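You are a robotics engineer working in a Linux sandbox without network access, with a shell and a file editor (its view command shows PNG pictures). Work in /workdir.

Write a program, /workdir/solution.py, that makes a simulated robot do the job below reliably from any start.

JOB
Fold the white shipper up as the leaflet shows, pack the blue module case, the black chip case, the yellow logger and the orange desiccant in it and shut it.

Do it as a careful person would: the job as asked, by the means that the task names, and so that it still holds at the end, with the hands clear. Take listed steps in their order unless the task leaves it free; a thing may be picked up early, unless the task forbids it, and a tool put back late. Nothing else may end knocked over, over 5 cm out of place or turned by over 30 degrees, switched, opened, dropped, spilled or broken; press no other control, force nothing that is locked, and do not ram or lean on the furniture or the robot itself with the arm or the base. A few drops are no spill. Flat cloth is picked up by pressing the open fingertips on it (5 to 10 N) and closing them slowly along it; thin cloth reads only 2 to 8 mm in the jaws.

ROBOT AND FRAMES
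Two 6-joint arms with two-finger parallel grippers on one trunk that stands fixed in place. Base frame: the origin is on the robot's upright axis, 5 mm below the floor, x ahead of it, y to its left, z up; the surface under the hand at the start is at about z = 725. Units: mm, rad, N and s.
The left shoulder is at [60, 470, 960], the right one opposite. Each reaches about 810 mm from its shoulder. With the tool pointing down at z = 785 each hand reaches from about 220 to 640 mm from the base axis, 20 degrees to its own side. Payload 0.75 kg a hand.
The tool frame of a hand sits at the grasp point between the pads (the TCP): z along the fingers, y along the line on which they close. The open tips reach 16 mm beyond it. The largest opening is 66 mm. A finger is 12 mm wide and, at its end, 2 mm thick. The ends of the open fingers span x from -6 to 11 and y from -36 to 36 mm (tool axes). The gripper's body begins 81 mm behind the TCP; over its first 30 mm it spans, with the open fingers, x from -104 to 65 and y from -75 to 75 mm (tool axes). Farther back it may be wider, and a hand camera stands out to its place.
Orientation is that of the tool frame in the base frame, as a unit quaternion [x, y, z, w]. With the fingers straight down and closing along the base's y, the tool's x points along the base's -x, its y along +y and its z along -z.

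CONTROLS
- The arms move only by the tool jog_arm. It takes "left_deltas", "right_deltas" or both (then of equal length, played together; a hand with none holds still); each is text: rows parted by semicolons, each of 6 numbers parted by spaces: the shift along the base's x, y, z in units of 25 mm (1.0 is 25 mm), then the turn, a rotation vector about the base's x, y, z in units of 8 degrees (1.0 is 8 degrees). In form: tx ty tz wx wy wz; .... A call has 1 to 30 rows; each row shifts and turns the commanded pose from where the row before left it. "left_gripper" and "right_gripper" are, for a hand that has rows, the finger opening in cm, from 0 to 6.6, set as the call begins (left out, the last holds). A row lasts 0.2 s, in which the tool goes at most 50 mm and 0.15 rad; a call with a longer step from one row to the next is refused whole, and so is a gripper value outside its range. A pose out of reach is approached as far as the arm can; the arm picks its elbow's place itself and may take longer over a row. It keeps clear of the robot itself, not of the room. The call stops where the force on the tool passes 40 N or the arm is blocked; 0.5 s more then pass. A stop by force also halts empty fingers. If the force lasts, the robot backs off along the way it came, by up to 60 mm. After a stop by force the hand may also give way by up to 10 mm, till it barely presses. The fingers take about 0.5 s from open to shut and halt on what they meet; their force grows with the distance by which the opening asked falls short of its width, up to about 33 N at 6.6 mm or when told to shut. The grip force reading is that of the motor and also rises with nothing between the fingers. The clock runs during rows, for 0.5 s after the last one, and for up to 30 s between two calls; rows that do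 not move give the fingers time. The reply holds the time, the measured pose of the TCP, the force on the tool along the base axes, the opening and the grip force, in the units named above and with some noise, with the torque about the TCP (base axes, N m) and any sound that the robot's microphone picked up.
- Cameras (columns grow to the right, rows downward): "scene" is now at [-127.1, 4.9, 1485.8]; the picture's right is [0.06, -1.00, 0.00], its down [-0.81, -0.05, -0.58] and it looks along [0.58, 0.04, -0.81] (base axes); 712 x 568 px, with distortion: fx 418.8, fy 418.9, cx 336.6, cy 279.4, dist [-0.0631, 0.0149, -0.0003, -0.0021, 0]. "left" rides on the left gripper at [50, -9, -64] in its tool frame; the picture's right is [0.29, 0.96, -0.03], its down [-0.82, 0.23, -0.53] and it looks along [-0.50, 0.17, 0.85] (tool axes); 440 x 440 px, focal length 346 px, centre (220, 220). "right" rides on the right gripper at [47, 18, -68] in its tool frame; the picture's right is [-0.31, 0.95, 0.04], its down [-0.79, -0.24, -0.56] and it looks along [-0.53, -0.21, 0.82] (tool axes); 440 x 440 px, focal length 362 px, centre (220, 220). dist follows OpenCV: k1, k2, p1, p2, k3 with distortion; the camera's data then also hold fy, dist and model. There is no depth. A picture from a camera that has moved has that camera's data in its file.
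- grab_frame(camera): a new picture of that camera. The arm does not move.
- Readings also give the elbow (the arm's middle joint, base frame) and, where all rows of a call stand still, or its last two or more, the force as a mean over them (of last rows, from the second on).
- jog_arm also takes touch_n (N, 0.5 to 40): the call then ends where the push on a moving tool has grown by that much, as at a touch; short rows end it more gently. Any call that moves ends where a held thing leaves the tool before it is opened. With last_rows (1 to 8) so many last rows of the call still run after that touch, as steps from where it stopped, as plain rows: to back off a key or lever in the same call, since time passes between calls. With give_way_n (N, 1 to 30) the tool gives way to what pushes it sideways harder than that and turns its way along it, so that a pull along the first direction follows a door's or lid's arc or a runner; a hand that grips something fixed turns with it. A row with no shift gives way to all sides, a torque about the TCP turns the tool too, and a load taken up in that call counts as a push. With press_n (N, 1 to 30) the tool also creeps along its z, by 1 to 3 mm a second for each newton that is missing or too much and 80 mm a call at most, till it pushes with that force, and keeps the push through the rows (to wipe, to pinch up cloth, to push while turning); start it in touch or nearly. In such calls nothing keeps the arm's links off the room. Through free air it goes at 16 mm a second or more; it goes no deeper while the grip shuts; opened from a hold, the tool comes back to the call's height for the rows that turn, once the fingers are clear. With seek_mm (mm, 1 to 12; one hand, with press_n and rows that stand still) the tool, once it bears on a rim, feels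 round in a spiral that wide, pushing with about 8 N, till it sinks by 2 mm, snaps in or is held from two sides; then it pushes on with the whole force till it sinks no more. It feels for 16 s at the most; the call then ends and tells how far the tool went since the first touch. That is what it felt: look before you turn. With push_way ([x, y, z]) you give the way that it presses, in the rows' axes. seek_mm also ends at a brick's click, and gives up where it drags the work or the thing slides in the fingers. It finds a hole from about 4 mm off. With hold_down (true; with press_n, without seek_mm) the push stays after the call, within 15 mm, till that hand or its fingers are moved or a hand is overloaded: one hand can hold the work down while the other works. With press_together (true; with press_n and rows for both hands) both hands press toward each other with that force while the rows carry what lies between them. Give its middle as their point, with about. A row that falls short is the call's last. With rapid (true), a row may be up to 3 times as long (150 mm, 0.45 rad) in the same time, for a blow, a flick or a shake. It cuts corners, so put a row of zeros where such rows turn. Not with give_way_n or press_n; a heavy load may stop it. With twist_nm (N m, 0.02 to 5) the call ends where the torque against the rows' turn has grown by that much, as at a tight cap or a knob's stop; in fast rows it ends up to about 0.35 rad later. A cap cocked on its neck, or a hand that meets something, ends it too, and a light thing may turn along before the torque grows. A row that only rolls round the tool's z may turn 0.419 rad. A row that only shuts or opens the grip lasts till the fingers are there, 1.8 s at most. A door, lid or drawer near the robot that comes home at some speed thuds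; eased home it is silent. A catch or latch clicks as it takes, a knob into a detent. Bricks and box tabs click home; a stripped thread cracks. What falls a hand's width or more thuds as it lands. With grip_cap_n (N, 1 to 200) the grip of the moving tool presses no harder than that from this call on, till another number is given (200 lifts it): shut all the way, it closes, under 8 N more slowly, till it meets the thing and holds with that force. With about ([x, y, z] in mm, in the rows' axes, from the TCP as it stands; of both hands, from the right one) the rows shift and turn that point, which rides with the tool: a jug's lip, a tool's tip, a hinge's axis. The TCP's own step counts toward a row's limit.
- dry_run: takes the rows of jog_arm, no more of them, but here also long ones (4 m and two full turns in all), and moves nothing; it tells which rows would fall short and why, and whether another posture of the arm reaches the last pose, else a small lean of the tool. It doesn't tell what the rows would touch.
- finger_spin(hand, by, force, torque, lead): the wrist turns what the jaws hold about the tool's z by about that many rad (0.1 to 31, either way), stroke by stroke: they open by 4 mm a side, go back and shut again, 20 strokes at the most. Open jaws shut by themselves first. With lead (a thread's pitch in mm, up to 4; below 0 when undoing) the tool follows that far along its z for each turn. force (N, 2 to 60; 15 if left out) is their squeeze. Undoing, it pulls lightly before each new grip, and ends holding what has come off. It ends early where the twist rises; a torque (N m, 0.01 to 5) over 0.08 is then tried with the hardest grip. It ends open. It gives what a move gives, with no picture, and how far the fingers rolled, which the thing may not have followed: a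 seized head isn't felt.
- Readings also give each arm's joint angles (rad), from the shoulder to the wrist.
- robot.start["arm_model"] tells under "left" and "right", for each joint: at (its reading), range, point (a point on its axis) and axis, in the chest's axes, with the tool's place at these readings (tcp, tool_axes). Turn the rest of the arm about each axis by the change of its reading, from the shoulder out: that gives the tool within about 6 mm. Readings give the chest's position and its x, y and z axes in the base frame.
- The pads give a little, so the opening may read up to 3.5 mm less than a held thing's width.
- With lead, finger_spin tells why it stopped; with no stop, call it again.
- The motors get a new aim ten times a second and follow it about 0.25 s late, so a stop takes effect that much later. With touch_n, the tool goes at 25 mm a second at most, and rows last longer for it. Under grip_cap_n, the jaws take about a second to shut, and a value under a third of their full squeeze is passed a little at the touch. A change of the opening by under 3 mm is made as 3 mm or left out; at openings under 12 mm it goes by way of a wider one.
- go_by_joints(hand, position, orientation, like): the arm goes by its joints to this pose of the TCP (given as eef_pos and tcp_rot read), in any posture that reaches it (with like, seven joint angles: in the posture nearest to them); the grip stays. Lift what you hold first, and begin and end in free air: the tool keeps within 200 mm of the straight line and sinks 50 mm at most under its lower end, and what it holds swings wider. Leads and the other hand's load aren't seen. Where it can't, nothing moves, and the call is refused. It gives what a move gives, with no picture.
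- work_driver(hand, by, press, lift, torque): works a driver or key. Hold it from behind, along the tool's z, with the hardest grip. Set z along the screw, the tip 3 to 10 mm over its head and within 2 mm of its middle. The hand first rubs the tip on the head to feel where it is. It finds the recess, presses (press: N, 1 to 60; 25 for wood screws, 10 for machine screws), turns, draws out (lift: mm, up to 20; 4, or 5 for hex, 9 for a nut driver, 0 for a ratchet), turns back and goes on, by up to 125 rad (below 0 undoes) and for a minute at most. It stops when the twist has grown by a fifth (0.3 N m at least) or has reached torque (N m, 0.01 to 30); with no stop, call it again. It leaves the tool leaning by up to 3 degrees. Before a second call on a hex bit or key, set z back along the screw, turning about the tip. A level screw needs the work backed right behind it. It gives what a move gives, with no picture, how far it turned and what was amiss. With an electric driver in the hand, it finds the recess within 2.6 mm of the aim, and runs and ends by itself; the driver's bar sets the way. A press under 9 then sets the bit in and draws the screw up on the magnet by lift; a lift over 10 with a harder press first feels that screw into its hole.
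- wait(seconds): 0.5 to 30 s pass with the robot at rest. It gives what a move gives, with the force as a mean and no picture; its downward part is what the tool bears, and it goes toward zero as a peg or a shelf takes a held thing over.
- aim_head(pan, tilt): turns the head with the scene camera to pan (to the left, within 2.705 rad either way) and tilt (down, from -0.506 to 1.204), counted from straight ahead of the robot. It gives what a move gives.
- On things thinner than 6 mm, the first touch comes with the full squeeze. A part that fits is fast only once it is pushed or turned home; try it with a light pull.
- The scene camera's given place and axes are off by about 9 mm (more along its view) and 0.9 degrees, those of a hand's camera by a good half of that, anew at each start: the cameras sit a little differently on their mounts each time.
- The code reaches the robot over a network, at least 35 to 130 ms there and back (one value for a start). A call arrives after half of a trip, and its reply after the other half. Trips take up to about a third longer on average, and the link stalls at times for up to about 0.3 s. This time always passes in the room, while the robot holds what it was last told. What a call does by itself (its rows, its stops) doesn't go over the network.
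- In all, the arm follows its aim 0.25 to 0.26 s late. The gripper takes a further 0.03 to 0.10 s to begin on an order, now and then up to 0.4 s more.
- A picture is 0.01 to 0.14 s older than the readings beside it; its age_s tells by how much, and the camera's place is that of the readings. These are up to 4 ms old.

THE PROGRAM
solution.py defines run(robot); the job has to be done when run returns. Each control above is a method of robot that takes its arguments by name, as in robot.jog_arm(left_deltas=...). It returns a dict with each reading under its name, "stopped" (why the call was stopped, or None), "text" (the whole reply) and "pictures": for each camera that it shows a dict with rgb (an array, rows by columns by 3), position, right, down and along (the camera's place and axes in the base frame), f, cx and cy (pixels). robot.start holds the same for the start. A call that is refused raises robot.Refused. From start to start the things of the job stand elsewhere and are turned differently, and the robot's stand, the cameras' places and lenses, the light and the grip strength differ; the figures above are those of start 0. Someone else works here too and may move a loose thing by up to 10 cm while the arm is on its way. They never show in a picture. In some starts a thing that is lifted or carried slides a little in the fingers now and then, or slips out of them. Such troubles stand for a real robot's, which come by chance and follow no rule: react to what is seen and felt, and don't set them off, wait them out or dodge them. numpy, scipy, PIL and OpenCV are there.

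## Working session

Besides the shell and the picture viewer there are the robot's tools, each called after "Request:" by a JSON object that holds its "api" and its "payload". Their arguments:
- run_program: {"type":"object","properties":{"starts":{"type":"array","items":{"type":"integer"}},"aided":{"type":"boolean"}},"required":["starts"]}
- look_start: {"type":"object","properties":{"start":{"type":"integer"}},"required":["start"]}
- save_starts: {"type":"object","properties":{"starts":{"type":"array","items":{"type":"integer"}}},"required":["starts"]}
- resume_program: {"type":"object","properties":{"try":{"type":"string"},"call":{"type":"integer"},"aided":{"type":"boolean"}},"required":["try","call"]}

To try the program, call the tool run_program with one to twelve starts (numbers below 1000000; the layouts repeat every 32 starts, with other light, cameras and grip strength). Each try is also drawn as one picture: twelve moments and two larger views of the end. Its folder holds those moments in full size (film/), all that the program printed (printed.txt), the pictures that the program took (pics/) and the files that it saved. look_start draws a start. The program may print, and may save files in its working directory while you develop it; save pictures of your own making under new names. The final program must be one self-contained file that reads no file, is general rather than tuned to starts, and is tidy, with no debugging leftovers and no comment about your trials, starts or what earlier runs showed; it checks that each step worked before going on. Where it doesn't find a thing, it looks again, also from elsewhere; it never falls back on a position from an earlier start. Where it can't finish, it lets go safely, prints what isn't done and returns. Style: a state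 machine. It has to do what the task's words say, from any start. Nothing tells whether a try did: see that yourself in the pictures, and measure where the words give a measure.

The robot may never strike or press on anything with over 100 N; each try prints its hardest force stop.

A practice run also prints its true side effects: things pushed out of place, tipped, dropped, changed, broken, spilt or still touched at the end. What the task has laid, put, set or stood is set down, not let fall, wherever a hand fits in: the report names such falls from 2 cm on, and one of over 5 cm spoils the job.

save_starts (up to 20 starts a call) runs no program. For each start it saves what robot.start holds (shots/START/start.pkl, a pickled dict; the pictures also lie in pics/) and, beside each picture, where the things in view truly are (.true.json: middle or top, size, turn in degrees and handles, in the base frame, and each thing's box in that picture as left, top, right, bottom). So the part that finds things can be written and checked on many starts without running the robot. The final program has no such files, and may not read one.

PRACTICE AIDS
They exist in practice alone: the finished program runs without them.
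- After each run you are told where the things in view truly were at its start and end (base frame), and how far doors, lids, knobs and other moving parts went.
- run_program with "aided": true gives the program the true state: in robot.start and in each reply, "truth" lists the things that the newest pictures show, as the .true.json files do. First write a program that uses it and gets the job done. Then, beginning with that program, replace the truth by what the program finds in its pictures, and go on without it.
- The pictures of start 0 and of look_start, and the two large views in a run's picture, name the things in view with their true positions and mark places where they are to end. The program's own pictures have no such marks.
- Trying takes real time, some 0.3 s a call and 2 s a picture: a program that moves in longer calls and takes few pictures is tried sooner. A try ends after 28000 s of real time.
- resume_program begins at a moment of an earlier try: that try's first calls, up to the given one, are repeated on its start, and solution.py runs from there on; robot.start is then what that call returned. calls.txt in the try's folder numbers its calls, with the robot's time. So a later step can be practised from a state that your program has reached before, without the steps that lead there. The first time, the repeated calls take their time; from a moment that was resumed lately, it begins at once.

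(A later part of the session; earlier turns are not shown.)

```bash
cd /workdir && cat src/7_job.py
```

```text
# ---------------------------------------------------------------- the job

SIDES = [end + ' side' for end in ENDS]
LOCKED = {'front wall': 90, 'wall top': 90, 'inner wall': 90, 'far front ear': 90, 'near front ear': 90,
          'far side': 90, 'near side': 90}


class Job(Skills):
    """The states. Each one does what is still missing of its step, and raises Setback if that fails."""

    def __init__(self, robot):
        super().__init__(robot)
        self.place, self.packed = None, []

    def survey(self):
        """Finds the blank, and learns from its outline where the hands and the cameras truly are."""
        rig, sights, fingers = self.rig, [], {}
        rig.call('aim_head', pan=0, tilt=0.93)
        for arm in rig.arms.values():
            arm.sync()
        rig.park()
        scene = rig.scene()
        frame = find_blank(scene)
        if frame is None:
            raise Setback('the blank is not in view')
        for name, arm in rig.arms.items():
            for tip in viewpoints(arm, frame, 12):
                arm.travel(tip)
                view = arm.view(slack=5)
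                sights.append(Sight(name, arm.q, view, find_camera(view, frame)))
            rig.park(arm)
            fingers[name] = find_fingers([sight.view for sight in sights if sight.name == name], arm.mount)
        mounts = {name: arm.mount for name, arm in rig.arms.items()}
        sights = [sight for sight in sights if sight.camera is not None]
        flaws, head, frame, agreeing = calibrate(scene, sights, mounts, fingers, frame)
        if agreeing < 17:
            raise Setback('the pictures of the blank do not agree')
        for name, arm in rig.arms.items():
            arm.flaws = flaws[name]
        rig.head, self.box = head, Shipper(frame)
        self.back, self.front = list(rig.arms.values())[::int(self.box.sense)]
        self.place = easiest((self.ease_at(place), place) for place in
                             (self.box.square_at(x, y) for x in range(408, 441, 4) for y in (-57, -47, -67)))

    def ease_at(self, place):
        """How well the hands take the tightest poses of the folding with the shipper at a place."""
        box = Shipper(place)
        return min(self.front.ease(Crease(box, 'near side', -20, 37, -90).at(57, 11, 0, -26),
                                   Crease(box, 'far side', -20, 37, -90).at(57, 11, 0, -26),
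                                   box.at([0, 162, 9], 40, -90, -90)),
                   self.back.ease(Crease(box, 'near wing', 235, 30, 90).at(50, 11, 0, -26),
                                  box.at([-46, -95, 58], 60, 100, 190), box.at([0, 25, 9], 40, 90, 90)))

    def clear(self):
        """Moves the items out of the way of the shipper and the hands."""
        frames = [self.box.frame] + line(self.box.frame, self.place, 20, 0.08)
        zones = [(frame, (162, -205, 350)) for frame in frames] + [(self.place, (180, -220, 378))]

        def in_the_way(points):
            places = [(apply(inv(frame), points), limits) for frame, limits in zones]
            return any(np.any((abs(p[:, 0]) < x) & (low < p[:, 1]) & (p[:, 1] < high)) for p, (x, low, high) in places)

        for _ in range(8):
            scene = self.find_items([name for name in ITEMS if name not in self.packed])
            name = next((name for name, item in self.items.items() if in_the_way(item_cloud(item))), None)
            if name is None:
                return
            side = np.sign(self.items[name].place[1] - self.box.frame[1, 3])
            spots = [spot for spot in corners(range(330, 571, 30), side * np.arange(340, 551, 30), [self.box.floor])
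                     if not in_the_way(spot + corners([-70, 70], [-70, 70], [0])) and is_bare(scene, spot, 62)]
            if not spots:
                raise Setback(f'there is no room for the {name}')
            spot = min(spots, key=lambda spot: norm(spot[:2] - [420, 420 * side]))
            self.transfer(name, [item_pose(spot, yaw) for yaw in (0, -30, 30)])
        raise Setback('the items keep getting in the way')

    def side_grip(self, ends, goal):
        """The hand, and its place on one of the sides, for raising that side and taking it to a goal."""
        def options():
            for along, lean, arm, end in itertools.product((55, 30, 0, -30, -55), (10, 0, 20, -10, 30),
                                                           (self.back, self.front), ends):
                azimuth = self.azimuth(arm)
                crease = Crease(self.box, end, along * np.sign(azimuth), lean, azimuth)
                held = inv(self.box.frame) @ crease.at(8, 32)
                poses = [between(self.box.frame, goal, t) @ held for t in (0, 0.5, 1)]
                poses += pinch_poses(crease) if self.box.folds[end] < 24 else [crease.at(20, 80), crease.at(20, 5)]
                yield arm.ease(*poses), (arm, crease)
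        return easiest(options())

    def square(self):
        """Slides the shipper to where both hands reach all of it."""
        for lenience in (1, 1, 1, 1.2, 1.5, 2):
            self.rig.rest()
            self.look()
            frame = self.box.frame
            if max(norm((frame - self.place)[:3, 3]) / 7, norm(turn_between(frame, self.place)) / 0.04) < lenience:
                return
            for share in (1, 0.5, 0.25):
                with suppress(Setback):
                    goal = between(frame, self.place, share)
                    arm, crease = self.side_grip(sorted(SIDES, key=lambda side: -self.box.folds[side]), goal)
                    break
            else:
                raise Setback('no hand reaches the shipper')
            self.start_fold(arm, crease, 24)
            self.drag(arm, crease, goal)
        raise Setback('the shipper does not come to lie square')

    def set_folds(self, arm, aims, fold):
        """Folds each crease past its aim, and farther if it springs back by too much."""
        most = {name: aim / 0.6 for name, aim in aims.items()}
        for attempt in range(4):
            short = [name for name, aim in aims.items() if self.box.folds[name] < aim - 4 - attempt]
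            if not short:
                return
            for name in short * (attempt < 3):
                most[name] += min(12, (aims[name] - self.box.folds[name]) / 0.6) * (attempt > 0)
                fold(name, most[name])
            self.rig.rest(arm)
            self.look()
        raise Setback(' and '.join(short) + ' will not stay folded')

    def side_crease(self, name):
        return Crease(self.box, name, -20, 37, -90)

    def sides(self):
        for name in SIDES:
            if self.box.folds[name] < 12:
                self.start_fold(*self.side_grip([name], self.box.frame))
        self.hold(self.back, 25)

        def fold(name, most):
            self.bend(self.front, self.side_crease(name), most)
            self.box.expect({ear: min(0, 135 - most) for ear in hanging_on([name])[1:]})
        self.set_folds(self.front, dict.fromkeys(SIDES, 90), fold)

    def ears(self):
        if not self.back.push.any():
            self.hold(self.back, 25)
        self.set_folds(self.front, {end + ' front ear': 81 for end in ENDS},
                       lambda name, most: self.swing_ear(self.front, name, most, 33))
        self.rig.rest()
        self.hold(self.front, -25, lean=22, force=16)
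        self.set_folds(self.back, {end + ' back ear': 91 for end in ENDS},
                       lambda name, most: self.swing_ear(self.back, name, most, 42))
        self.rig.rest()

    def front_wall(self):
        """Raises the front wall against the ears and gives its top a first roll."""
        arm, box = self.front, self.box
        crease = Crease(box, 'front wall', 0, 0, 180)

        def at(u, z):
            return crease.at(u, z, -25, -15)

        if box.folds['front wall'] < 12:
            self.start_fold(arm, Crease(box, 'wall top', 0, 0, 180), 9)
        self.hold(self.back, 35)
        for name in SIDES:
            if box.folds[name] < 86:
                self.bend(arm, self.side_crease(name), 93, dwell=2)
        u, z = on_inner_wall(box.folds['front wall'], box.folds['wall top'] + box.folds['inner wall'])
        arm.travel(at(max(u + 24, 114 - z), z + 50), grip=30)
        arm.land(at(112, 5))
        box.expect({'front wall': 52, 'wall top': 18, 'inner wall': 32})
        sweep = [(wall, 12 + wall / 4) for wall in range(0, 91, 5)] + [(90, roll) for roll in range(35, 101, 5)]
        arm.play(line(arm.aim, at(94, 5), 4) + [at(*on_inner_wall(*angles)) for angles in sweep])
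        self.rig.wait(8)
        arm.play([at(*on_inner_wall(*angles)) for angles in ramp((90, 100), (45, 50), 7)])
        arm.rise(50)
        self.rig.rest(arm)
        self.look()
        if box.folds['front wall'] < 35:
            raise Setback('the front wall does not come up')

    def lock(self):
        """Rolls the inner wall over the ears, and squeezes and presses it until its tabs click home."""
        arm, box = self.front, self.box
        crease = Crease(box, 'front wall', 48, -14, 180)

        def inner(*places):
            return [crease.at(u, z, 0, 23) for u, z in places]

        def ridge(y, z):
            return box.at([-46, y, z], 60, 100, 190)

        if not self.back.push.any():
            self.hold(self.back, 35)
        arm.travel(crease.at(50, 125, 0, 23), grip=44)
        box.expect(LOCKED)
        arm.go(*inner((50, 72)))
        arm.go(*inner((30, 70), (10, 76), (-8, 74), (-25, 66)), step=5)
        arm.go(*inner((-29, 52), (-28, 40), (-22, 28)), step=3, push=down(12))
        arm.go(crease.at(-11, 24), grip=25, step=8, push=down(10))
        arm.go(crease.at(-6, 22), grip=12, step=8, push=down(6))
        self.back.rise(80)
        self.back.go(ridge(-10, 110), ridge(-95, 80), ridge(-95, 66))
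        arm.go(crease.at(-3.5, 22), grip=0, step=8, push=down(15))
        self.back.go(ridge(-95, 58), step=2)
        self.back.play([ridge(-92, 55)] * 3, push=down(28))
        for roll in (12, 0, 12, 0, 14, 0):
            width = (10 + 28 * sin(roll - 5)) / cos(roll)
            arm.go(crease.at(-8.5, 50 - (28 + 10 * sin(roll)) / cos(roll), roll, width / 2), push=down(18))
            if roll and self.rig.clicks >= 2:
                break
        self.rig.wait(8)
        arm.stay(push=down(0))
        arm.stay(2, grip=40)
        arm.rise(70)
        self.rig.rest(arm)
        self.rig.rest()
        self.look()
        if self.rig.clicks < 2:
            raise Setback('the tabs did not click home')

    def lid_crease(self, name):
        """Where the back hand best pinches a wing or the flap."""
        if name == 'flap':
            options = [Crease(self.box, name, along, lean, 180) for along in (0, 30, 60) for lean in (0, -10, 10)]
        else:
            options = [Crease(self.box, name, along, lean, 90) for along in (228, 205, 255) for lean in (0, -8, 8, -16)]
        return easiest((self.back.ease(*pinch_poses(crease)), crease) for crease in options)

    def wings(self):
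        aims = {'far wing': 87, 'near wing': 87, 'flap': 65}
        for name in aims:
            self.start_fold(self.back, self.lid_crease(name))
        self.hold(self.front, 162)
        creases = {name: Crease(self.box, name, *((0, 0, 180) if name == 'flap' else (235, 30, 90))) for name in aims}
        self.set_folds(self.back, aims, lambda name, most: self.bend(self.back, creases[name], most))
        self.rig.rest()

    def fork(self, wall, lid, lean, y=278):
        """The open back hand with its lower fingertip on the outside of the lid."""
        return self.box.at(on_lid(y, wall, lid), lean, 90, 180, -OPEN / 2)

    def raise_lid(self):
        """Gets a fingertip under the lid and stands the back wall up. Gives the poses on the way."""
        wall, lid = self.box.folds['back wall'], self.box.folds['lid']
        start = (max(5, wall + 0.77 * lid - 5), 1, np.interp(wall, (5, 30), (55, 60)))
        way = [self.fork(*start, 370), self.fork(*start)]
        self.back.travel(shift(z=70) @ way[0], grip=OPEN)
        self.back.land(way[0])
        middle = (max(40, start[0]), 10, 60)
        way = line(*way, 15) + [self.fork(*a) for a in ramp(start, middle, 3) + ramp(middle, (90, 15, 43), 2.5)]
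        self.box.expect({'back wall': 35, 'lid': 2})
        self.back.play(way)
        return [self.fork(*start, 370)] + way

    def back_wall(self):
        arm, box = self.back, self.box

        def flap(angle, y=328):
            poses = panel_poses({'back wall': 0.8 * angle, 'lid': 0.2 * angle, 'flap': box.folds['flap']})
            return box.put(poses['flap'] @ pose([[-1, 0, 0], [0, 0, -1], [0, -1, 0]], [0, y, CARD / 2]))

        self.hold_ridge()
        self.look()
        if box.folds['back wall'] + box.folds['lid'] < 8:
            arm.travel(flap(0, 390), grip=30)
            arm.land(flap(0))
            arm.stay(grip=0, cap=12)
            box.expect({'back wall': 6, 'lid': 6})
            arm.play([flap(angle) for angle in range(0, 58, 3)])
            self.rig.wait(4)
            arm.play([flap(angle) for angle in range(55, 29, -5)])
            arm.stay(grip=50)
            arm.go(flap(30, 380), cap=FULL_GRIP)
            self.rig.park(arm)
            self.look()
        self.raise_lid()
        self.rig.wait(4)
        arm.play([self.fork(*a) for a in ramp((90, 15, 43), (40, 10, 60), 3) + ramp((40, 10, 60), (20, 1, 58), 3)])
        arm.go(self.fork(20, 1, 58, 380))
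        self.rig.obstacles = box.cloud()
        self.rig.park()
        self.look()
        if box.folds['back wall'] < 18:
            raise Setback('the back wall does not come up')
        self.place = box.square_at(392, 0)

    def slots(self):
        """Two rows along the shipper, with each far place filled by the hand on its own side."""
        row = np.sign(self.items[BLUE].place[1]) * self.box.sense
        far = 1 if self.items[BLACK].place[1] * self.items[BLUE].place[1] < 0 else -1
        return {BLUE: (30, 33 * row), ORANGE: (-58, 29 * row), BLACK: (46 * far, -29 * row), YELLOW: (-38 * far, -33 * row)}

    def pack(self):
        self.find_items(ITEMS)
        for name, slot in self.slots().items():
            place = apply(self.box.frame, [*slot, CARD])
            yaw = deg(np.arctan2(self.box.frame[1, 0], self.box.frame[0, 0]))
            arm = self.transfer(name, [item_pose(place, yaw)])
            self.items[name] = self.items[name]._replace(place=place, yaw=yaw)
            self.rig.park(arm)
            self.packed.append(name)
            self.look()

    def shut(self):
        """Brings the lid down, tucks the flap in against the other hand and presses the lid home."""
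        box, front, back = self.box, self.front, self.back

        def straddle(lid, y=88.5, z=None):
            behind = np.array([0, y, z or 38 - 0.6 * (lid - 64)])
            above = on_lid(brentq(lambda s: norm(on_lid(s, 90, lid) - behind) - OPEN, 140, 230), 90, lid)
            lean = deg(np.arctan2(above[2] - behind[2], behind[1] - above[1]))
            return box.at((above + behind) / 2, lean, 90, 180)

        def tuck(lid, flap):
            return box.at(on_lid(323.5, 90, lid, flap) - [0, 1, 0], 24, -90, 180, -25)

        self.hold_ridge()
        self.look()
        self.raise_lid()
        back.play([self.fork(*a) for a in ramp((90, 15, 43), (90, 50, 35), 3) + ramp((90, 50, 35), (90, 64, 35), 2)])
        back.go(self.fork(90, 64, 35, 200), self.fork(90, 64, 26, 195), straddle(64, 88, 66), straddle(64, 106, 58),
                straddle(64, 106), straddle(64), step=6)
        front.stay(2, push=down(0))
        front.go(*[box.at([0, y, z], 64, -90, 180) for y, z in ((-74, 59), (-125, 64))])
        front.go(box.at([0, -115, 110], 24, -90, 180, -25), tuck(64, 45), grip=50)
        box.expect({'back wall': 89, 'lid': 92})
        box.folds.update({'flap': 86, 'far wing': 90, 'near wing': 90})
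        self.rig.play(Move(front, [tuck(64, flap) for flap in range(50, 116, 5)], push=box.way(0, 7, -2)),
                      Move(back, [back.aim], push=box.way(0, -7, 0)))
        self.rig.play(Move(front, [tuck(lid, 180 - lid) for lid in range(65, 82, 2)]),
                      Move(back, [straddle(lid) for lid in range(65, 82, 2)]))
        self.rig.play(Move(front, [front.aim], push=down(0)),
                      Move(back, [straddle(lid) for lid in range(82, 93, 2)], push=down(8)))
        front.go(*[shift(*box.way(0, y, z)) @ front.aim for y, z in ((-20, 15), (-90, 30))])
        self.rig.wait(15)
        back.stay(4, push=down(0))
        back.go(shift(*box.way(0, 20, 60)) @ back.aim, step=4)
        self.rig.obstacles = box.cloud()
        self.rig.park()
        self.rig.wait(5)
        self.look()


STATES = {'survey': 'the blank is not found', 'clear': None, 'square': None,
          'sides': 'the sides are not folded', 'ears': 'the ears are not folded',
          'front_wall': 'the front wall is not raised', 'lock': 'the front wall is not locked',
          'wings': 'the wings and the flap are not folded', 'back_wall': 'the back wall is not raised',
          'pack': 'not all the items are packed', 'shut': 'the shipper is not shut'}
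```

```bash
cd /workdir && cat src/6_skills.py src/5_plan.py
```

```text
# ---------------------------------------------------------------- skills

ENDS = {'far': 1, 'near': -1}
DWELL = 10


def down(force):
    return np.array([0, 0, -float(force)])


class Skills:
    """What the hands can do with the shipper and the items. `front` and `back` are the hands at its two ends."""

    def __init__(self, robot):
        self.rig = Rig(robot)
        self.box = self.front = self.back = None
        self.items = {}

    def azimuth(self, arm):
        return 90 if arm is self.back else -90

    def look(self):
        """Measures where the shipper lies and how far the creases that were worked on are folded."""
        box, view, results = self.box, self.rig.scene(), []
        raised = {name: (angle - 14, angle + 15) for name, angle in box.folds.items() if angle} | box.loose
        for span, loose in ((None, box.loose), (None, raised), ((140, 140), box.loose)):
            results.append(measure_shipper(view, box.frame, box.folds, loose, span))
            if results[-1][0] > 0.8:
                break
        share, frame, folds = max(results, key=lambda result: result[0])
        if share < 0.6:
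            raise Setback('the shipper does not look as it should')
        moved = norm(frame[:3, 3] - box.frame[:3, 3])
        box.frame, box.folds, box.loose = frame, folds, {}
        self.rig.obstacles = box.cloud()
        return moved

    def hover(self, arm, where, grip):
        """Goes to a pose over the shipper, and makes sure that this still lies there."""
        arm.travel(where(), grip=grip, cap=FULL_GRIP)
        if self.look() > 20:
            raise Setback('the shipper has moved')

    def hold(self, arm, y, lean=40, force=20):
        """Pins the shipper to the table with the shut fingers."""
        def at(z):
            return self.box.at([0, y, CARD + 9 * sin(lean) + z], lean, self.azimuth(arm), self.azimuth(arm))

        self.hover(arm, lambda: at(85), 0)
        arm.land(at(0))
        arm.stay(4, push=down(force))
        self.look()

    def hold_ridge(self):
        """Presses the top of the front wall down from outside, which also pins the shipper."""
        self.hover(self.front, lambda: self.box.at([0, -72, 95], 64, -90, 180), 0)
        self.front.land(self.box.at([0, -72, 53], 64, -90, 180))
        self.front.stay(4, push=down(20))

    def pinch(self, arm, crease, inset, tilt):
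        """Raises a panel: one fingertip presses inside the crease, the other squeezes the edge and rolls it up."""
        start, inward = self.box.folds[crease.name], -self.box.way(*crease.out)
        reach, height = crease.length * cos(start), crease.length * sin(start)
        self.hover(arm, lambda: crease.at(-inset, 75, tilt, OPEN / 2), OPEN)
        arm.land(crease.at(-inset, CARD, tilt, OPEN / 2))
        press = down(18 + 5 * inward @ unit((shoulder(arm.name) - arm.aim[:3, 3]) * [1, 1, 0]))
        arm.stay(4, push=press)
        self.box.expect({crease.name: start + 17})
        u = crease.place(arm.tip)[0] - arm.width / 2
        arm.play([crease.at(u, CARD, tilt, width / 2) for width in np.linspace(OPEN - 2, reach - u, 3)],
                 grip=reach - u - 3, cap=24, push=press + 2 * inward)
        u, inset = crease.place(arm.tip)[0] - arm.width / 2, arm.width - reach
        rolls = np.array(ramp(tilt, 0, 1) + ramp(0, 35, 2.5))
        widths = inset * cos(rolls) + np.sqrt(crease.length ** 2 - (height + inset * sin(rolls)) ** 2)
        arm.play([crease.at(u, CARD, roll, width / 2) for roll, width in zip(rolls, widths)],
                 grip=widths[-1] - 4, cap=7)
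        arm.stay(push=down(6))
        arm.play([shift(z=2) @ arm.aim], push=down(0), grip=arm.width + 5, cap=12)
        arm.go(crease.at(u, 30, 20, OPEN / 2), grip=OPEN if start > 8 else None)
        arm.go(crease.at(u, 80, 0, OPEN / 2), grip=OPEN, cap=FULL_GRIP)

    def start_fold(self, arm, crease, least=12):
        """Pinches a panel until it stands at an angle."""
        inset = min(16, OPEN - crease.length - 5.5)
        for more, tilt in ((0, -2.5), (0, -2.2), (2, -3.2), (2, -1.5), (0, -2.2)):
            if self.box.folds[crease.name] < least:
                self.pinch(arm, crease, inset + more, tilt)
                self.rig.rest(arm)
                self.look()
        if self.box.folds[crease.name] < least:
            raise Setback(f'the {crease.name} does not come up')

    def bend(self, arm, crease, most, dwell=DWELL):
        """Pushes a panel over to an angle with the outer fingertip, and lets the crease take a set."""
        radius, start = 0.78 * crease.length, self.box.folds[crease.name]

        def at(u, z):
            return crease.at(u, z + 4, 0, -26)

        def arc(angle):
            return at(radius * cos(angle) + 1.5 * sin(angle), 1.5 + radius * sin(angle) - 1.5 * cos(angle))

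        u, z = crease.length * cos(start), max(7, radius * sin(start) - 6)
        arm.travel(at(u + 11, 76), grip=52)
        arm.land(at(u + 11, z))
        self.box.expect({crease.name: max(start, 0.6 * most)})
        arm.play(line(arm.aim, at(u + 3 - 6 * cos(start), z), 4) + [arc(angle) for angle in ramp(start, most, 5)])
        beyond = np.zeros(3)
        for _ in range(7):
            u, z = crease.place(arm.tip)
            if deg(np.arctan2(z - 5.5, u + 26)) > most - 4.4 or norm(beyond) > 40:
                break
            beyond += 0.9 * (arc(most) - arm.tip)[:3, 3]
            arm.go(shift(*beyond) @ arc(most), step=4)
        self.rig.wait(dwell)
        arm.play(arm.through(arc(most), step=8) + [arc(a) for a in ramp(most, self.box.folds[crease.name] - 16, 7)])
        arm.rise(45)

    def swing_ear(self, arm, name, most, lean):
        """Pushes an ear round its upright crease, low down, with the outer fingertip."""
        signs, azimuth = [ENDS[name.split()[0]], np.sign(self.azimuth(arm)), 1], self.azimuth(arm)

        def arc(angle, gap=3):
            place = [74.5 - 42 * sin(angle) + gap * cos(angle), 83.2 + 42 * cos(angle) + (gap + 3) * sin(angle), 17]
            return self.box.at(np.multiply(place, signs), lean, azimuth, azimuth)

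        side = PANELS[name].parent
        start = min(self.box.folds[name], 60)
        before = arc(start, 17 + 49 * max(0, cos(self.box.folds[side])))
        arm.travel(shift(z=62) @ before, grip=54)
        arm.land(before)
        self.box.expect({side: self.box.folds[side], name: 0.59 * most})
        arm.play(line(arm.aim, arc(start), 6) + [arc(angle) for angle in ramp(start, most, 7.5)])
        self.rig.wait(DWELL)
        arm.play([arc(angle, 6) for angle in ramp(most, 68, 12)])
        arm.rise(62)

    def drag(self, arm, crease, goal):
        """Takes a raised side by its faces and slides the shipper to a place."""
        box, length = self.box, crease.length
        start = min(box.folds[crease.name], 80)
        reach, depth = length * cos(start), min(length * sin(start) - 3, 20)
        path = [(length * cos(a) - depth / np.tan(rad(a)) / 2, 1 + length * sin(a) - depth)
                for a in [start] + ramp(start, max(78, box.folds[crease.name]), 6)]
        first = (reach / 2, path[0][1])
        self.hover(arm, lambda: crease.at(reach / 2, 80), max(reach + 16, 34))
        arm.land(crease.at(*first))
        box.expect({crease.name: max(42, box.folds[crease.name])})
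        arm.play([crease.at(*place) for place in [first] * 2 + path], grip=0, cap=25)
        held = inv(box.frame) @ arm.aim
        frames, box.frame = [box.frame] + line(box.frame, goal, 8, 0.03), goal
        slack = np.clip(turn_between(frames[0], goal)[2] * 2, -0.04, 0.04)
        path = [frame @ held for frame in frames]
        arm.play(path + [pose(rz(slack) @ path[-1][:3, :3], path[-1][:3, 3])])
        arm.stay(2, grip=OPEN)
        arm.rise(55, cap=FULL_GRIP)
        self.rig.obstacles = box.cloud()

    def find_items(self, names):
        """Finds the items from the head and, failing that, from the hands. Gives the head's view."""
        def search(view):
            for name in names:
                self.items[name] = self.items[name] or find_item(view, name, self.box.floor, (480, 0), (290, 700), 2)
            return all(self.items.values())

        self.rig.park()
        self.items, scene = dict.fromkeys(names), self.rig.scene()
        lookouts = itertools.product(self.rig.arms.values(), [(360, 170), (300, 330), (470, 330), (470, 520), None])
        view = scene
        while not search(view):
            arm, place = next(lookouts, (None, None))
            if arm is None:
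                raise Setback('not found: ' + ', '.join(name for name in names if not self.items[name]))
            if place:
                self.rig.rest(arm, place=(*place, 1000))
            else:
                self.rig.park(arm)
            view = arm.view()
        return scene

    def transfer(self, name, goals):
        """Looks at an item closely, takes it and sets it down at one of the goals."""
        item, arms = self.items[name], list(self.rig.arms.values())
        obstacles = np.vstack([self.box.cloud()] + [item_cloud(other) for other in self.items.values()
                                                    if other.name != name])
        self.rig.obstacles = obstacles
        arm, pick, drop = plan_transfer(arms, item, goals, obstacles)
        for _ in range(3):
            arm.travel(over(pick), grip=OPEN)
            item = find_item(arm.view(), name, item.place[2], item.place[:2], (140, 140), 0.6)
            if item is None:
                raise Setback(f'the {name} is no longer there')
            before, (_, pick, drop) = pick, plan_transfer([arm], item, goals, obstacles)
            if norm(pick[:3, 3] - before[:3, 3]) < 14 and norm(turn_between(before, pick)) < 0.4:
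                break
        length, width = item.size
        arm.go(pick @ shift(z=-45), grip=width + 16)
        arm.land(pick)
        arm.stay(3, grip=0, cap=12)
        if abs(arm.width + 1.5 - width) > 8:
            raise Setback(f'the {name} is not in the jaws')
        load = [corners([-length / 2, length / 2 + 7], [-width / 2, width / 2], [-14, 8])]
        arm.rise(36, step=12)
        arm.travel(shift(z=72 if drop[2, 3] > pick[2, 3] + 1 else 36) @ drop, load)
        arm.land(shift(z=-1) @ drop)
        arm.stay(2, grip=arm.width + 9)
        arm.go(arm.aim @ shift(z=-25), step=6)
        arm.rise(50, cap=FULL_GRIP)
        return arm


# ---------------------------------------------------------------- planning

def viewpoints(arm, frame, count):
    """Poses from which a hand's camera sees the blank, with the wrist set as variously as may be."""
    chance, options = np.random.default_rng(0), []
    for _ in range(1500):
        target = apply(frame, chance.uniform([-60, -100, 0], [60, 220, 0]))
        way = target - shoulder(arm.name)
        swing, lean, roll, distance = chance.uniform([-0.9, -0.3, -2.0, 230], [0.9, 0.8, 2.0, 360])
        axes = rz(np.arctan2(way[1], way[0]) + swing) @ ry(np.pi - lean) @ rz(roll)
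        sight = axes @ arm.mount[:3, :3] @ unit(np.array([0, -0.2, 1]))
        tip = pose(axes, target - distance * sight - axes @ arm.mount[:3, 3])
        hand = apply(tip, np.vstack(HAND_PARTS))
        if (sight[2] < -0.6 and lowest(tip) > TABLE + 80 and 200 < hand[:, 0].min() and hand[:, 0].max() < 620
                and arm.ease(tip) == 1):
            options.append(arm.joints(tip))
    if len(options) < count:
        raise Setback('the hands cannot look at the blank')
    chosen = options[:1]
    while len(chosen) < count:
        chosen.append(max(options, key=lambda q: norm(np.array(chosen) - q, axis=1).min()))
    return [forward(arm.name, q) for q in sorted(chosen, key=lambda q: q[3] + q[5])]


def easiest(options):
    """Of (ease, choice) pairs in order of preference, the first choice that is about as easy as any."""
    options = list(options)
    most = max(ease for ease, _ in options)
    if most < -0.3:
        raise Setback('no hand reaches it')
    return next(choice for ease, choice in options if ease >= min(most - 0.05, 0.6))


def pinch_poses(crease):
    return [crease.at(-12, z, roll, 30) for z, roll in ((75, 0), (3.5, -2), (3.5, 18), (3.5, 35))]


def item_pose(place, yaw):
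    return pose(rz(rad(yaw)), place)


def item_cloud(item):
    spans = [np.linspace(-size / 2, size / 2, 7) for size in item.size]
    return apply(item_pose(item.place, item.yaw), corners(*spans, [ITEM_HEIGHT]))


def over(grasp):
    """The pose before a grasp from which the hand's camera sees the whole item."""
    return grasp @ shift(25, 0, -125)


def plan_transfer(arms, item, goals, obstacles):
    """The arm and its poses for taking an item across its width and setting it down at one of the goals."""
    def best(arm, places, grip, approach):
        poses = [place @ pose(rz(half), 0) @ grip for place in places for half in (0, np.pi)]
        scores = [arm.ease(tip, approach(tip)) for tip in poses]
        scores = [ease if ease < -0.5 else min(ease, 0.7 + hand_gap(tip, item.size[1] + 8, obstacles) / 10)
                  - 0.03 * norm(turn_between(arm.aim, tip)) for ease, tip in zip(scores, poses)]
        return max(scores), poses[np.argmax(scores)]

    turns = [pose(rz(rad(a)), 0) for a in (range(0, 180, 30) if item.name == ORANGE else [item.yaw])]
    options = []
    for arm, lean, roll in itertools.product(arms, range(-20, 41, 10), (0, -7, 7, -14, 14)):
        height = 4 + 6 * cos(lean) + 5.5 * sin(abs(lean)) + item.size[1] / 2 * sin(abs(roll))
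        grip = tool([0, 0, height], lean, 0, 0) @ nudge([0, 0, 0, rad(roll), 0, 0]) @ shift(-3.5, 0, 6)
        ease, pick = best(arm, [shift(*item.place) @ t for t in turns], grip, over)
        cost = abs(lean) / 80 + abs(roll) / 25
        if ease - cost > max([-1.2] + [option[0] for option in options]):
            other, drop = best(arm, goals, grip, lambda tip: shift(z=70) @ tip)
            if min(ease, other) > -0.3:
                options.append((min(ease, other) - cost, arm, pick, drop))
    if not options:
        raise Setback(f'no hand reaches the {item.name}')
    return max(options, key=lambda option: option[0])[1:]
```

```bash
cd /workdir && cat src/1_kin.py src/2_model.py
```

```text
"""Folds the white shipper, packs four things into it and shuts it.

Lengths are in mm. Angles of folds and of the hand's lean are in degrees, joint angles in rad.
"""
import itertools
from collections import Counter, namedtuple
from contextlib import suppress
from copy import copy

import cv2
import numpy as np
from scipy.ndimage import map_coordinates
from scipy.optimize import brentq, least_squares
from scipy.spatial.transform import Rotation

rad, deg, norm = np.radians, np.degrees, np.linalg.norm


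class Setback(Exception):
    """A step did not go as planned."""


# ---------------------------------------------------------------- geometry

def sin(a):
    return np.sin(rad(a))


def cos(a):
    return np.cos(rad(a))


def unit(v):
    return v / np.maximum(norm(v, axis=-1, keepdims=True), 1e-9)


def turn(vector):
    return Rotation.from_rotvec(vector).as_matrix()


def turn_between(a, b):
    return Rotation.from_matrix(b[:3, :3] @ a[:3, :3].T).as_rotvec()


def ry(a):
    c, s = np.cos(a), np.sin(a)
    return np.array([[c, 0, s], [0, 1, 0], [-s, 0, c]])


def rz(a):
    c, s = np.cos(a), np.sin(a)
    return np.array([[c, -s, 0], [s, c, 0], [0, 0, 1]])


def pose(axes, place):
    out = np.eye(4)
    out[:3, :3], out[:3, 3] = axes, place
    return out


def shift(x=0, y=0, z=0):
    return pose(np.eye(3), (x, y, z))


def nudge(six):
    return pose(turn(six[3:]), six[:3])


def inv(a):
    return pose(a[:3, :3].T, -a[:3, :3].T @ a[:3, 3])


def apply(a, points):
    return np.asarray(points, float) @ a[:3, :3].T + a[:3, 3]


def between(a, b, t):
    return pose(turn(t * turn_between(a, b)) @ a[:3, :3], a[:3, 3] + t * (b[:3, 3] - a[:3, 3]))


def line(a, b, step, angle=0.11):
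    """The poses after a up to b, at most a step and an angle apart."""
    n = int(np.ceil(max(1, norm(b[:3, 3] - a[:3, 3]) / step, norm(turn_between(a, b)) / angle)))
    return [between(a, b, (i + 1) / n) for i in range(n)]


def ramp(a, b, step):
    """The values after a up to b, at most a step apart."""
    n = max(1, int(np.ceil(np.max(np.abs(np.subtract(b, a))) / step)))
    return list(np.linspace(a, b, n + 1)[1:])


def tool(place, lean, toward, heading):
    """A pose of the fingertips: the wrist leans toward an azimuth, the tool's x has a heading."""
    down = rz(rad(heading)) @ np.diag([1, -1, -1])
    return pose(turn(rad(lean) * np.array([-sin(toward), cos(toward), 0])) @ down, place)


def corners(*spans):
    return np.array(list(itertools.product(*spans)), float)


# ---------------------------------------------------------------- the arms

SIDE = {'left': 1, 'right': -1}
UPPER_ARM, CRANK, FOREARM, HAND = 305.85, 0.1959, 300.0, 215.7
TIP = shift(z=16)
LOW = np.array([-3.054, -1.815, 0.035, -3.054, -1.832, -3.054])
HIGH = np.array([3.054, 1.2217, 3.106, 3.054, 2.199, 3.054])
FINGER = np.vstack([corners([-2, 9], [0, 2], [0]), corners([-26, 17], [4, 23], [-51]),
                    corners([-32, 20], [5, 26], [-80])])
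HAND_PARTS = [corners([-38, 16], [-75, 75], [-115, -88]), corners([15, 65], [-28, 28], [-110, -78]),
              corners([-42, 25], [-25, 25], [-236, -100]), corners([-106, -40], [-25, 25], [-165, -110])]
PLATFORM = [corners([120, 176], [y, y + 150], [795, 835]) for y in range(-600, 600, 150)]
Flaws = namedtuple('Flaws', 'root joints seat', defaults=(np.eye(4), np.zeros(6), np.eye(4)))


def shoulder(name):
    return np.array([60.0, 470 * SIDE[name], 960])


def chain(name, q):
    """A point on each joint's axis, the axes and the pose of the fingertips."""
    s, root = -SIDE[name], shoulder(name)
    swing = rz(s * q[0])
    fore = swing @ ry(q[1] + q[2])
    rolled = fore @ rz(s * q[3])
    axes = rolled @ ry(q[4]) @ rz(s * q[5])
    elbow = root + swing @ ry(q[1] + CRANK)[:, 2] * UPPER_ARM
    wrist = elbow + fore[:, 2] * FOREARM
    return (np.array([root, root, elbow, wrist, wrist, wrist]),
            np.array([[0, 0, s], swing[:, 1], swing[:, 1], s * fore[:, 2], rolled[:, 1], s * axes[:, 2]]),
            pose(axes, wrist + HAND * axes[:, 2]))


def forward(name, q):
    return chain(name, q)[2]


def backward(name, tip):
    """The joint angles for a pose of the fingertips, or None beyond the arm's reach."""
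    s, d = -SIDE[name], tip[:3, 3] - HAND * tip[:3, 2] - shoulder(name)
    c = (d @ d - UPPER_ARM ** 2 - FOREARM ** 2) / (2 * UPPER_ARM * FOREARM)
    if abs(c) > 1:
        return None
    bend, swing = np.arccos(c), np.arctan2(d[1], d[0])
    pitch = np.arctan2(norm(d[:2]), d[2]) - np.arctan2(FOREARM * np.sin(bend), UPPER_ARM + FOREARM * c)
    m = (rz(swing) @ ry(pitch + bend)).T @ tip[:3, :3]
    return np.array([s * swing, pitch - CRANK, bend + CRANK, s * np.arctan2(m[1, 2], m[0, 2]),
                     np.arccos(np.clip(m[2, 2], -1, 1)), s * np.arctan2(m[2, 1], -m[2, 0])])


def weight_torques(points, axes, tip):
    """What the arm's own weight asks of each joint, in N m."""
    root, elbow, wrist = points[1:4]
    masses = [(1, 0.79, root + 0.7 * (elbow - root)), (2, 0.32, elbow + 0.35 * (wrist - elbow)),
              (3, 0.41, elbow + 0.84 * (wrist - elbow)), (4, 0.115, apply(tip, [0, 0, -169])),
              (5, 0.705, apply(tip, [-20, 0, -109]))]
    torques = np.zeros(6)
    for link, mass, centre in masses:
        torques[:link + 1] += (np.cross(centre - points, [0, 0, -9.81e-3 * mass]) * axes).sum(1)[:link + 1]
    return torques


def hand_parts(width):
    """The corners of convex pieces that enclose a hand, the fingers first."""
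    return [(FINGER + [0, width / 2, 0]) * [1, s, 1] for s in (1, -1)] + HAND_PARTS


def padded(part, by):
    return (part[:, None] + corners(*[[-by, by]] * 3)).reshape(-1, 3)


def hand_gap(tip, width, points, load=()):
    """About how far a hand, with the boxes that it holds, stays from the nearest of the points."""
    p = apply(inv(tip), points)
    x, y, z = p[:, 0], np.abs(p[:, 1]) - width / 2, p[:, 2]
    fingers = np.max([z, -88 - z, -y, 0.9 * y + 0.41 * z - 1, x + 0.19 * z - 9, 0.35 * z - 0.93 * x - 1], 0)
    boxes = [np.maximum(part.min(0) - p, p - part.max(0)).max(1) for part in [*HAND_PARTS, *load]]
    return np.min([fingers, *boxes])

# ---------------------------------------------------------------- the shipper
# Its frame lies on the table under the middle of the bottom, with y toward the lid and x away
# from the robot. Where the lid lies to the right the frame is a mirror image and the hands swap.

TABLE, CARD = 722.0, 3.0
Panel = namedtuple('Panel', 'parent hinge out outline')


def make_panels():
    """Each panel's parent, a point of its crease, the azimuth in which it lies and its outline."""
    def whole(half):
        return np.array(half + [(-x, y) for x, y in half[::-1]], float)

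    panels = {
        'bottom': Panel(None, (0, 0), 0, whole([(101.5, -86.6), (101.5, 86.5)])),
        'front wall': Panel('bottom', (0, -86.6), -90, whole([(103, -135.6), (103, -86.6)])),
        'wall top': Panel('front wall', (0, -135.6), -90, whole([(99, -142.5), (99, -135.6)])),
        'inner wall': Panel('wall top', (0, -142.5), -90, whole([(96, -190.2), (99, -142.5)])),
        'back wall': Panel('bottom', (0, 86.5), 90, whole([(101, 86.5), (101, 135.7)])),
        'lid': Panel('back wall', (0, 135.7), 90, whole([(97, 135.7), (97, 298.5)])),
        'flap': Panel('lid', (0, 298.5), 90, whole([(92.2, 298.5), (80.7, 338.9)]))}
    for end, s in (('far', 1), ('near', -1)):
        side = end + ' side'
        for name, parent, hinge, out, outline in (
                ('side', 'bottom', (101.5, 0), 90 - 90 * s,
                 [(101.5, -83.2), (150.4, -83.2), (150.4, 83.2), (101.5, 83.2)]),
                ('front ear', side, (0, -83.2), -90,
                 [(104.7, -83.2), (104.7, -143.7), (138.7, -143.7), (148.5, -124), (148.5, -83.2)]),
                ('back ear', side, (0, 83.2), 90,
                 [(148.5, 83.2), (148.5, 119), (138.5, 138.7), (104.7, 138.7), (104.7, 83.2)]),
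                ('wing', 'lid', (97, 0), 90 - 90 * s,
                 [(97, 138), (108.1, 143.9), (120.3, 155.2), (130.3, 170.5), (138, 186.4),
                  (138.2, 275.4), (97, 291.8)]),
                ('tab', 'inner wall', (0, -190.2), -90,
                 [(40, -193.2), (72, -193.2), (73, -190.2), (39, -190.2)])):
            panels[f'{end} {name}'] = Panel(parent, (s * hinge[0], hinge[1]), out,
                                            (np.array(outline) * [s, 1])[::s])
    return panels


PANELS = make_panels()
NAMES = list(PANELS)


def hanging_on(creases):
    """The panels that move with any of these creases."""
    moving = []
    for name, p in PANELS.items():
        if name in creases or p.parent in moving:
            moving.append(name)
    return moving


def panel_poses(folds):
    """Where each panel is, for the given angles of the creases."""
    poses = {None: np.eye(4)}
    for name, p in PANELS.items():
        poses[name] = poses[p.parent]
        if folds.get(name):
            axes = rz(rad(p.out)) @ ry(-rad(folds[name])) @ rz(-rad(p.out))
            hinge = np.r_[p.hinge, CARD / 2]
            poses[name] = poses[name] @ pose(axes, hinge - axes @ hinge)
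    return poses


def within(outline, points):
    """Which points lie in a convex, anticlockwise outline."""
    along = np.roll(outline, -1, 0) - outline
    outward = np.c_[along[:, 1], -along[:, 0]]
    return (points[..., :2] @ outward.T <= (outline * outward).sum(1)).all(-1)


def make_rim(spacing=5):
    """Points along the panels' borders: panel number, place, outward normal, whether it is a cut."""
    rows = []
    for k, p in enumerate(PANELS.values()):
        for a, b in zip(p.outline, np.roll(p.outline, -1, 0)):
            n, t = int(norm(b - a) / spacing), unit(b - a)
            rows += [(k, np.r_[a + (b - a) * i / n, CARD / 2], (t[1], -t[0], 0)) for i in range(1, n)]
    panel, place, normal = map(np.array, zip(*rows))
    cut = ~np.any([within(p.outline, place + normal) for p in PANELS.values()], 0)
    return panel, place, normal, cut


RIM = make_rim()


def folded(folds, panel, points, weight=1):
    """Points (or, with weight 0, directions) of the flat blank as they lie in the folded one."""
    poses = panel_poses(folds)
    stack = np.array([poses[name] for name in NAMES])[panel]
    return np.einsum('nij,nj->ni', stack[:, :3, :3], points) + weight * stack[:, :3, 3]


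def first_card(folds, eye, points):
    """How far beyond each point a ray from the eye first meets card."""
    poses, nearest = panel_poses(folds), np.full(points.shape[:-1], np.inf)
    for name, p in PANELS.items():
        start = apply(inv(poses[name]), eye)
        rays = (points - eye) @ poses[name][:3, :3]
        t = (CARD / 2 - start[2]) / (rays[..., 2] + 1e-9)
        hit = (t > 0) & within(p.outline, start + t[..., None] * rays)
        nearest = np.where(hit, np.minimum(nearest, t), nearest)
    return (nearest - 1) * norm(points - eye, axis=-1)


Edges = namedtuple('Edges', 'place across step breadth panel flat', defaults=(None, None))


def shipper_edges(folds, eye, focal, only):
    """The borders that show from an eye: steps from card to table, or dark cuts before card."""
    chosen = np.isin(RIM[0], [NAMES.index(name) for name in only])
    panel, flat, normal, cut = (column[chosen] for column in RIM)
    place, normal = folded(folds, panel, flat), folded(folds, panel, normal, 0)
    up = folded(folds, panel, flat * 0 + [0, 0, 1], 0)
    sight = unit(eye - place)
    pixel = norm(eye - place, axis=1) / focal
    facing, tilt = (normal * sight).sum(1), (up * sight).sum(1)
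    across = unit(normal * np.abs(tilt)[:, None] - up * (facing * np.sign(tilt))[:, None])
    wide = 2 + 2 * pixel[:, None]
    here, inner, near, outer = first_card(folds, eye, np.array(
        [place, place - wide * across, place + 2 * across, place + (1 + wide) * across]))
    lit = (up[:, 2] * np.sign(tilt) > 0.4) | (tilt > 0.3)
    dark = cut & (facing > 0.3) & (place[:, 2] > 6) & (np.isfinite(inner + near + outer) | ~lit)
    step = np.isfinite(inner) & np.isinf(near) & np.isinf(outer) & lit & ~dark
    keep = (here > -3) & (step | dark)
    flat[:, 2] += step * np.sign(tilt) * CARD / 2
    breadth = np.where(step, 1, 1.3 + facing * CARD / 2 / pixel)
    return Edges(*(column[keep] for column in (folded(folds, panel, flat), across, step, breadth, panel, flat)))


def finger_edges(eye):
    """The outline of the open fingertips as the hand's own camera sees it."""
    borders = np.array([[(14, 45.3, -25), (9.05, 34, 0)], [(9.05, 33, 0), (-1, 33, 0)],
                        [(-1, 33, 0), (-7.7, 34.7, -20)]])
    place, across = [], []
    for s in (1, -1):
        for a, b in borders * [1, s, 1]:
            place.append(np.linspace(a, b, 8)[1:-1])
            across.append(s * unit(np.cross(b - a, place[-1] - eye)))
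    return Edges(np.vstack(place), np.vstack(across), np.ones(36, bool), np.ones(36))


class Shipper:
    """Where the shipper lies, how far each crease is folded and which ones have to be measured anew."""

    def __init__(self, frame):
        self.frame, self.folds, self.loose = frame, dict.fromkeys(NAMES, 0), {}
        self.sense, self.floor = np.sign(np.linalg.det(frame)), frame[2, 3]

    def expect(self, folds):
        """Notes that creases may now stand anywhere between where they were and the angles given."""
        for name, angle in folds.items():
            ends = [end + margin for end in (self.folds[name], angle) for margin in (-15, 15)]
            ends += self.loose.get(name, ())
            self.folds[name], self.loose[name] = angle, (max(min(ends), -60 if 'ear' in name else -2), max(ends))

    def at(self, place, lean, toward, heading, aside=0):
        """A hand's pose in the base frame, set off along its jaws from the place given."""
        return self.put(tool(place, lean, toward, heading) @ shift(y=aside))

    def put(self, local):
        return self.frame @ local @ np.diag([1, self.sense, 1, 1])

    def way(self, *vector):
        return self.frame[:3, :3] @ vector

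    def square_at(self, x, y):
        return pose(np.diag([1, self.sense, 1]), [x, y * self.sense, self.floor])

    def cloud(self):
        return apply(self.frame, folded(self.folds, *RIM[:2]))


class Crease:
    """Poses of a hand whose jaws lie across a crease on the table; u runs outward from the crease."""

    def __init__(self, box, name, along, lean, heading):
        panel = PANELS[name]
        self.box, self.name, self.out = box, name, rz(rad(panel.out))[:, 0]
        self.axis = np.cross(self.out, [0, 0, 1])
        self.point = np.r_[panel.hinge, 0] + along * np.abs(self.axis)
        self.axes = tool(0, lean, heading, heading)[:3, :3]
        last = PANELS['inner wall'] if name == 'wall top' else panel
        self.length = ((last.outline - panel.hinge) @ self.out[:2]).max()

    def at(self, u, z, roll=0, outward=0):
        rolled = turn(rad(roll) * self.axis)
        place = self.point + u * self.out + [0, 0, z] + outward * rolled @ self.out
        return self.box.put(pose(rolled @ self.axes, place))

    def place(self, tip):
        local = apply(inv(self.box.frame), tip[:3, 3]) - self.point
        return local @ self.out, local[2]


def on_lid(y, wall, lid, flap=None):
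    """A point on the middle line of the outer face of the lid or, with a third angle, of its flap."""
    poses = panel_poses({'back wall': wall, 'lid': lid, 'flap': flap})
    return apply(poses['lid' if flap is None else 'flap'], [0, y, 0])


def on_inner_wall(wall, roll):
    """The place (u, z) from the front crease of a point on the outer face of the inner wall."""
    poses = panel_poses({'front wall': wall, 'wall top': roll / 2, 'inner wall': roll / 2})
    _, y, z = apply(poses['inner wall'], [0, -178.5, 0])
    return -86.6 - y, z
```

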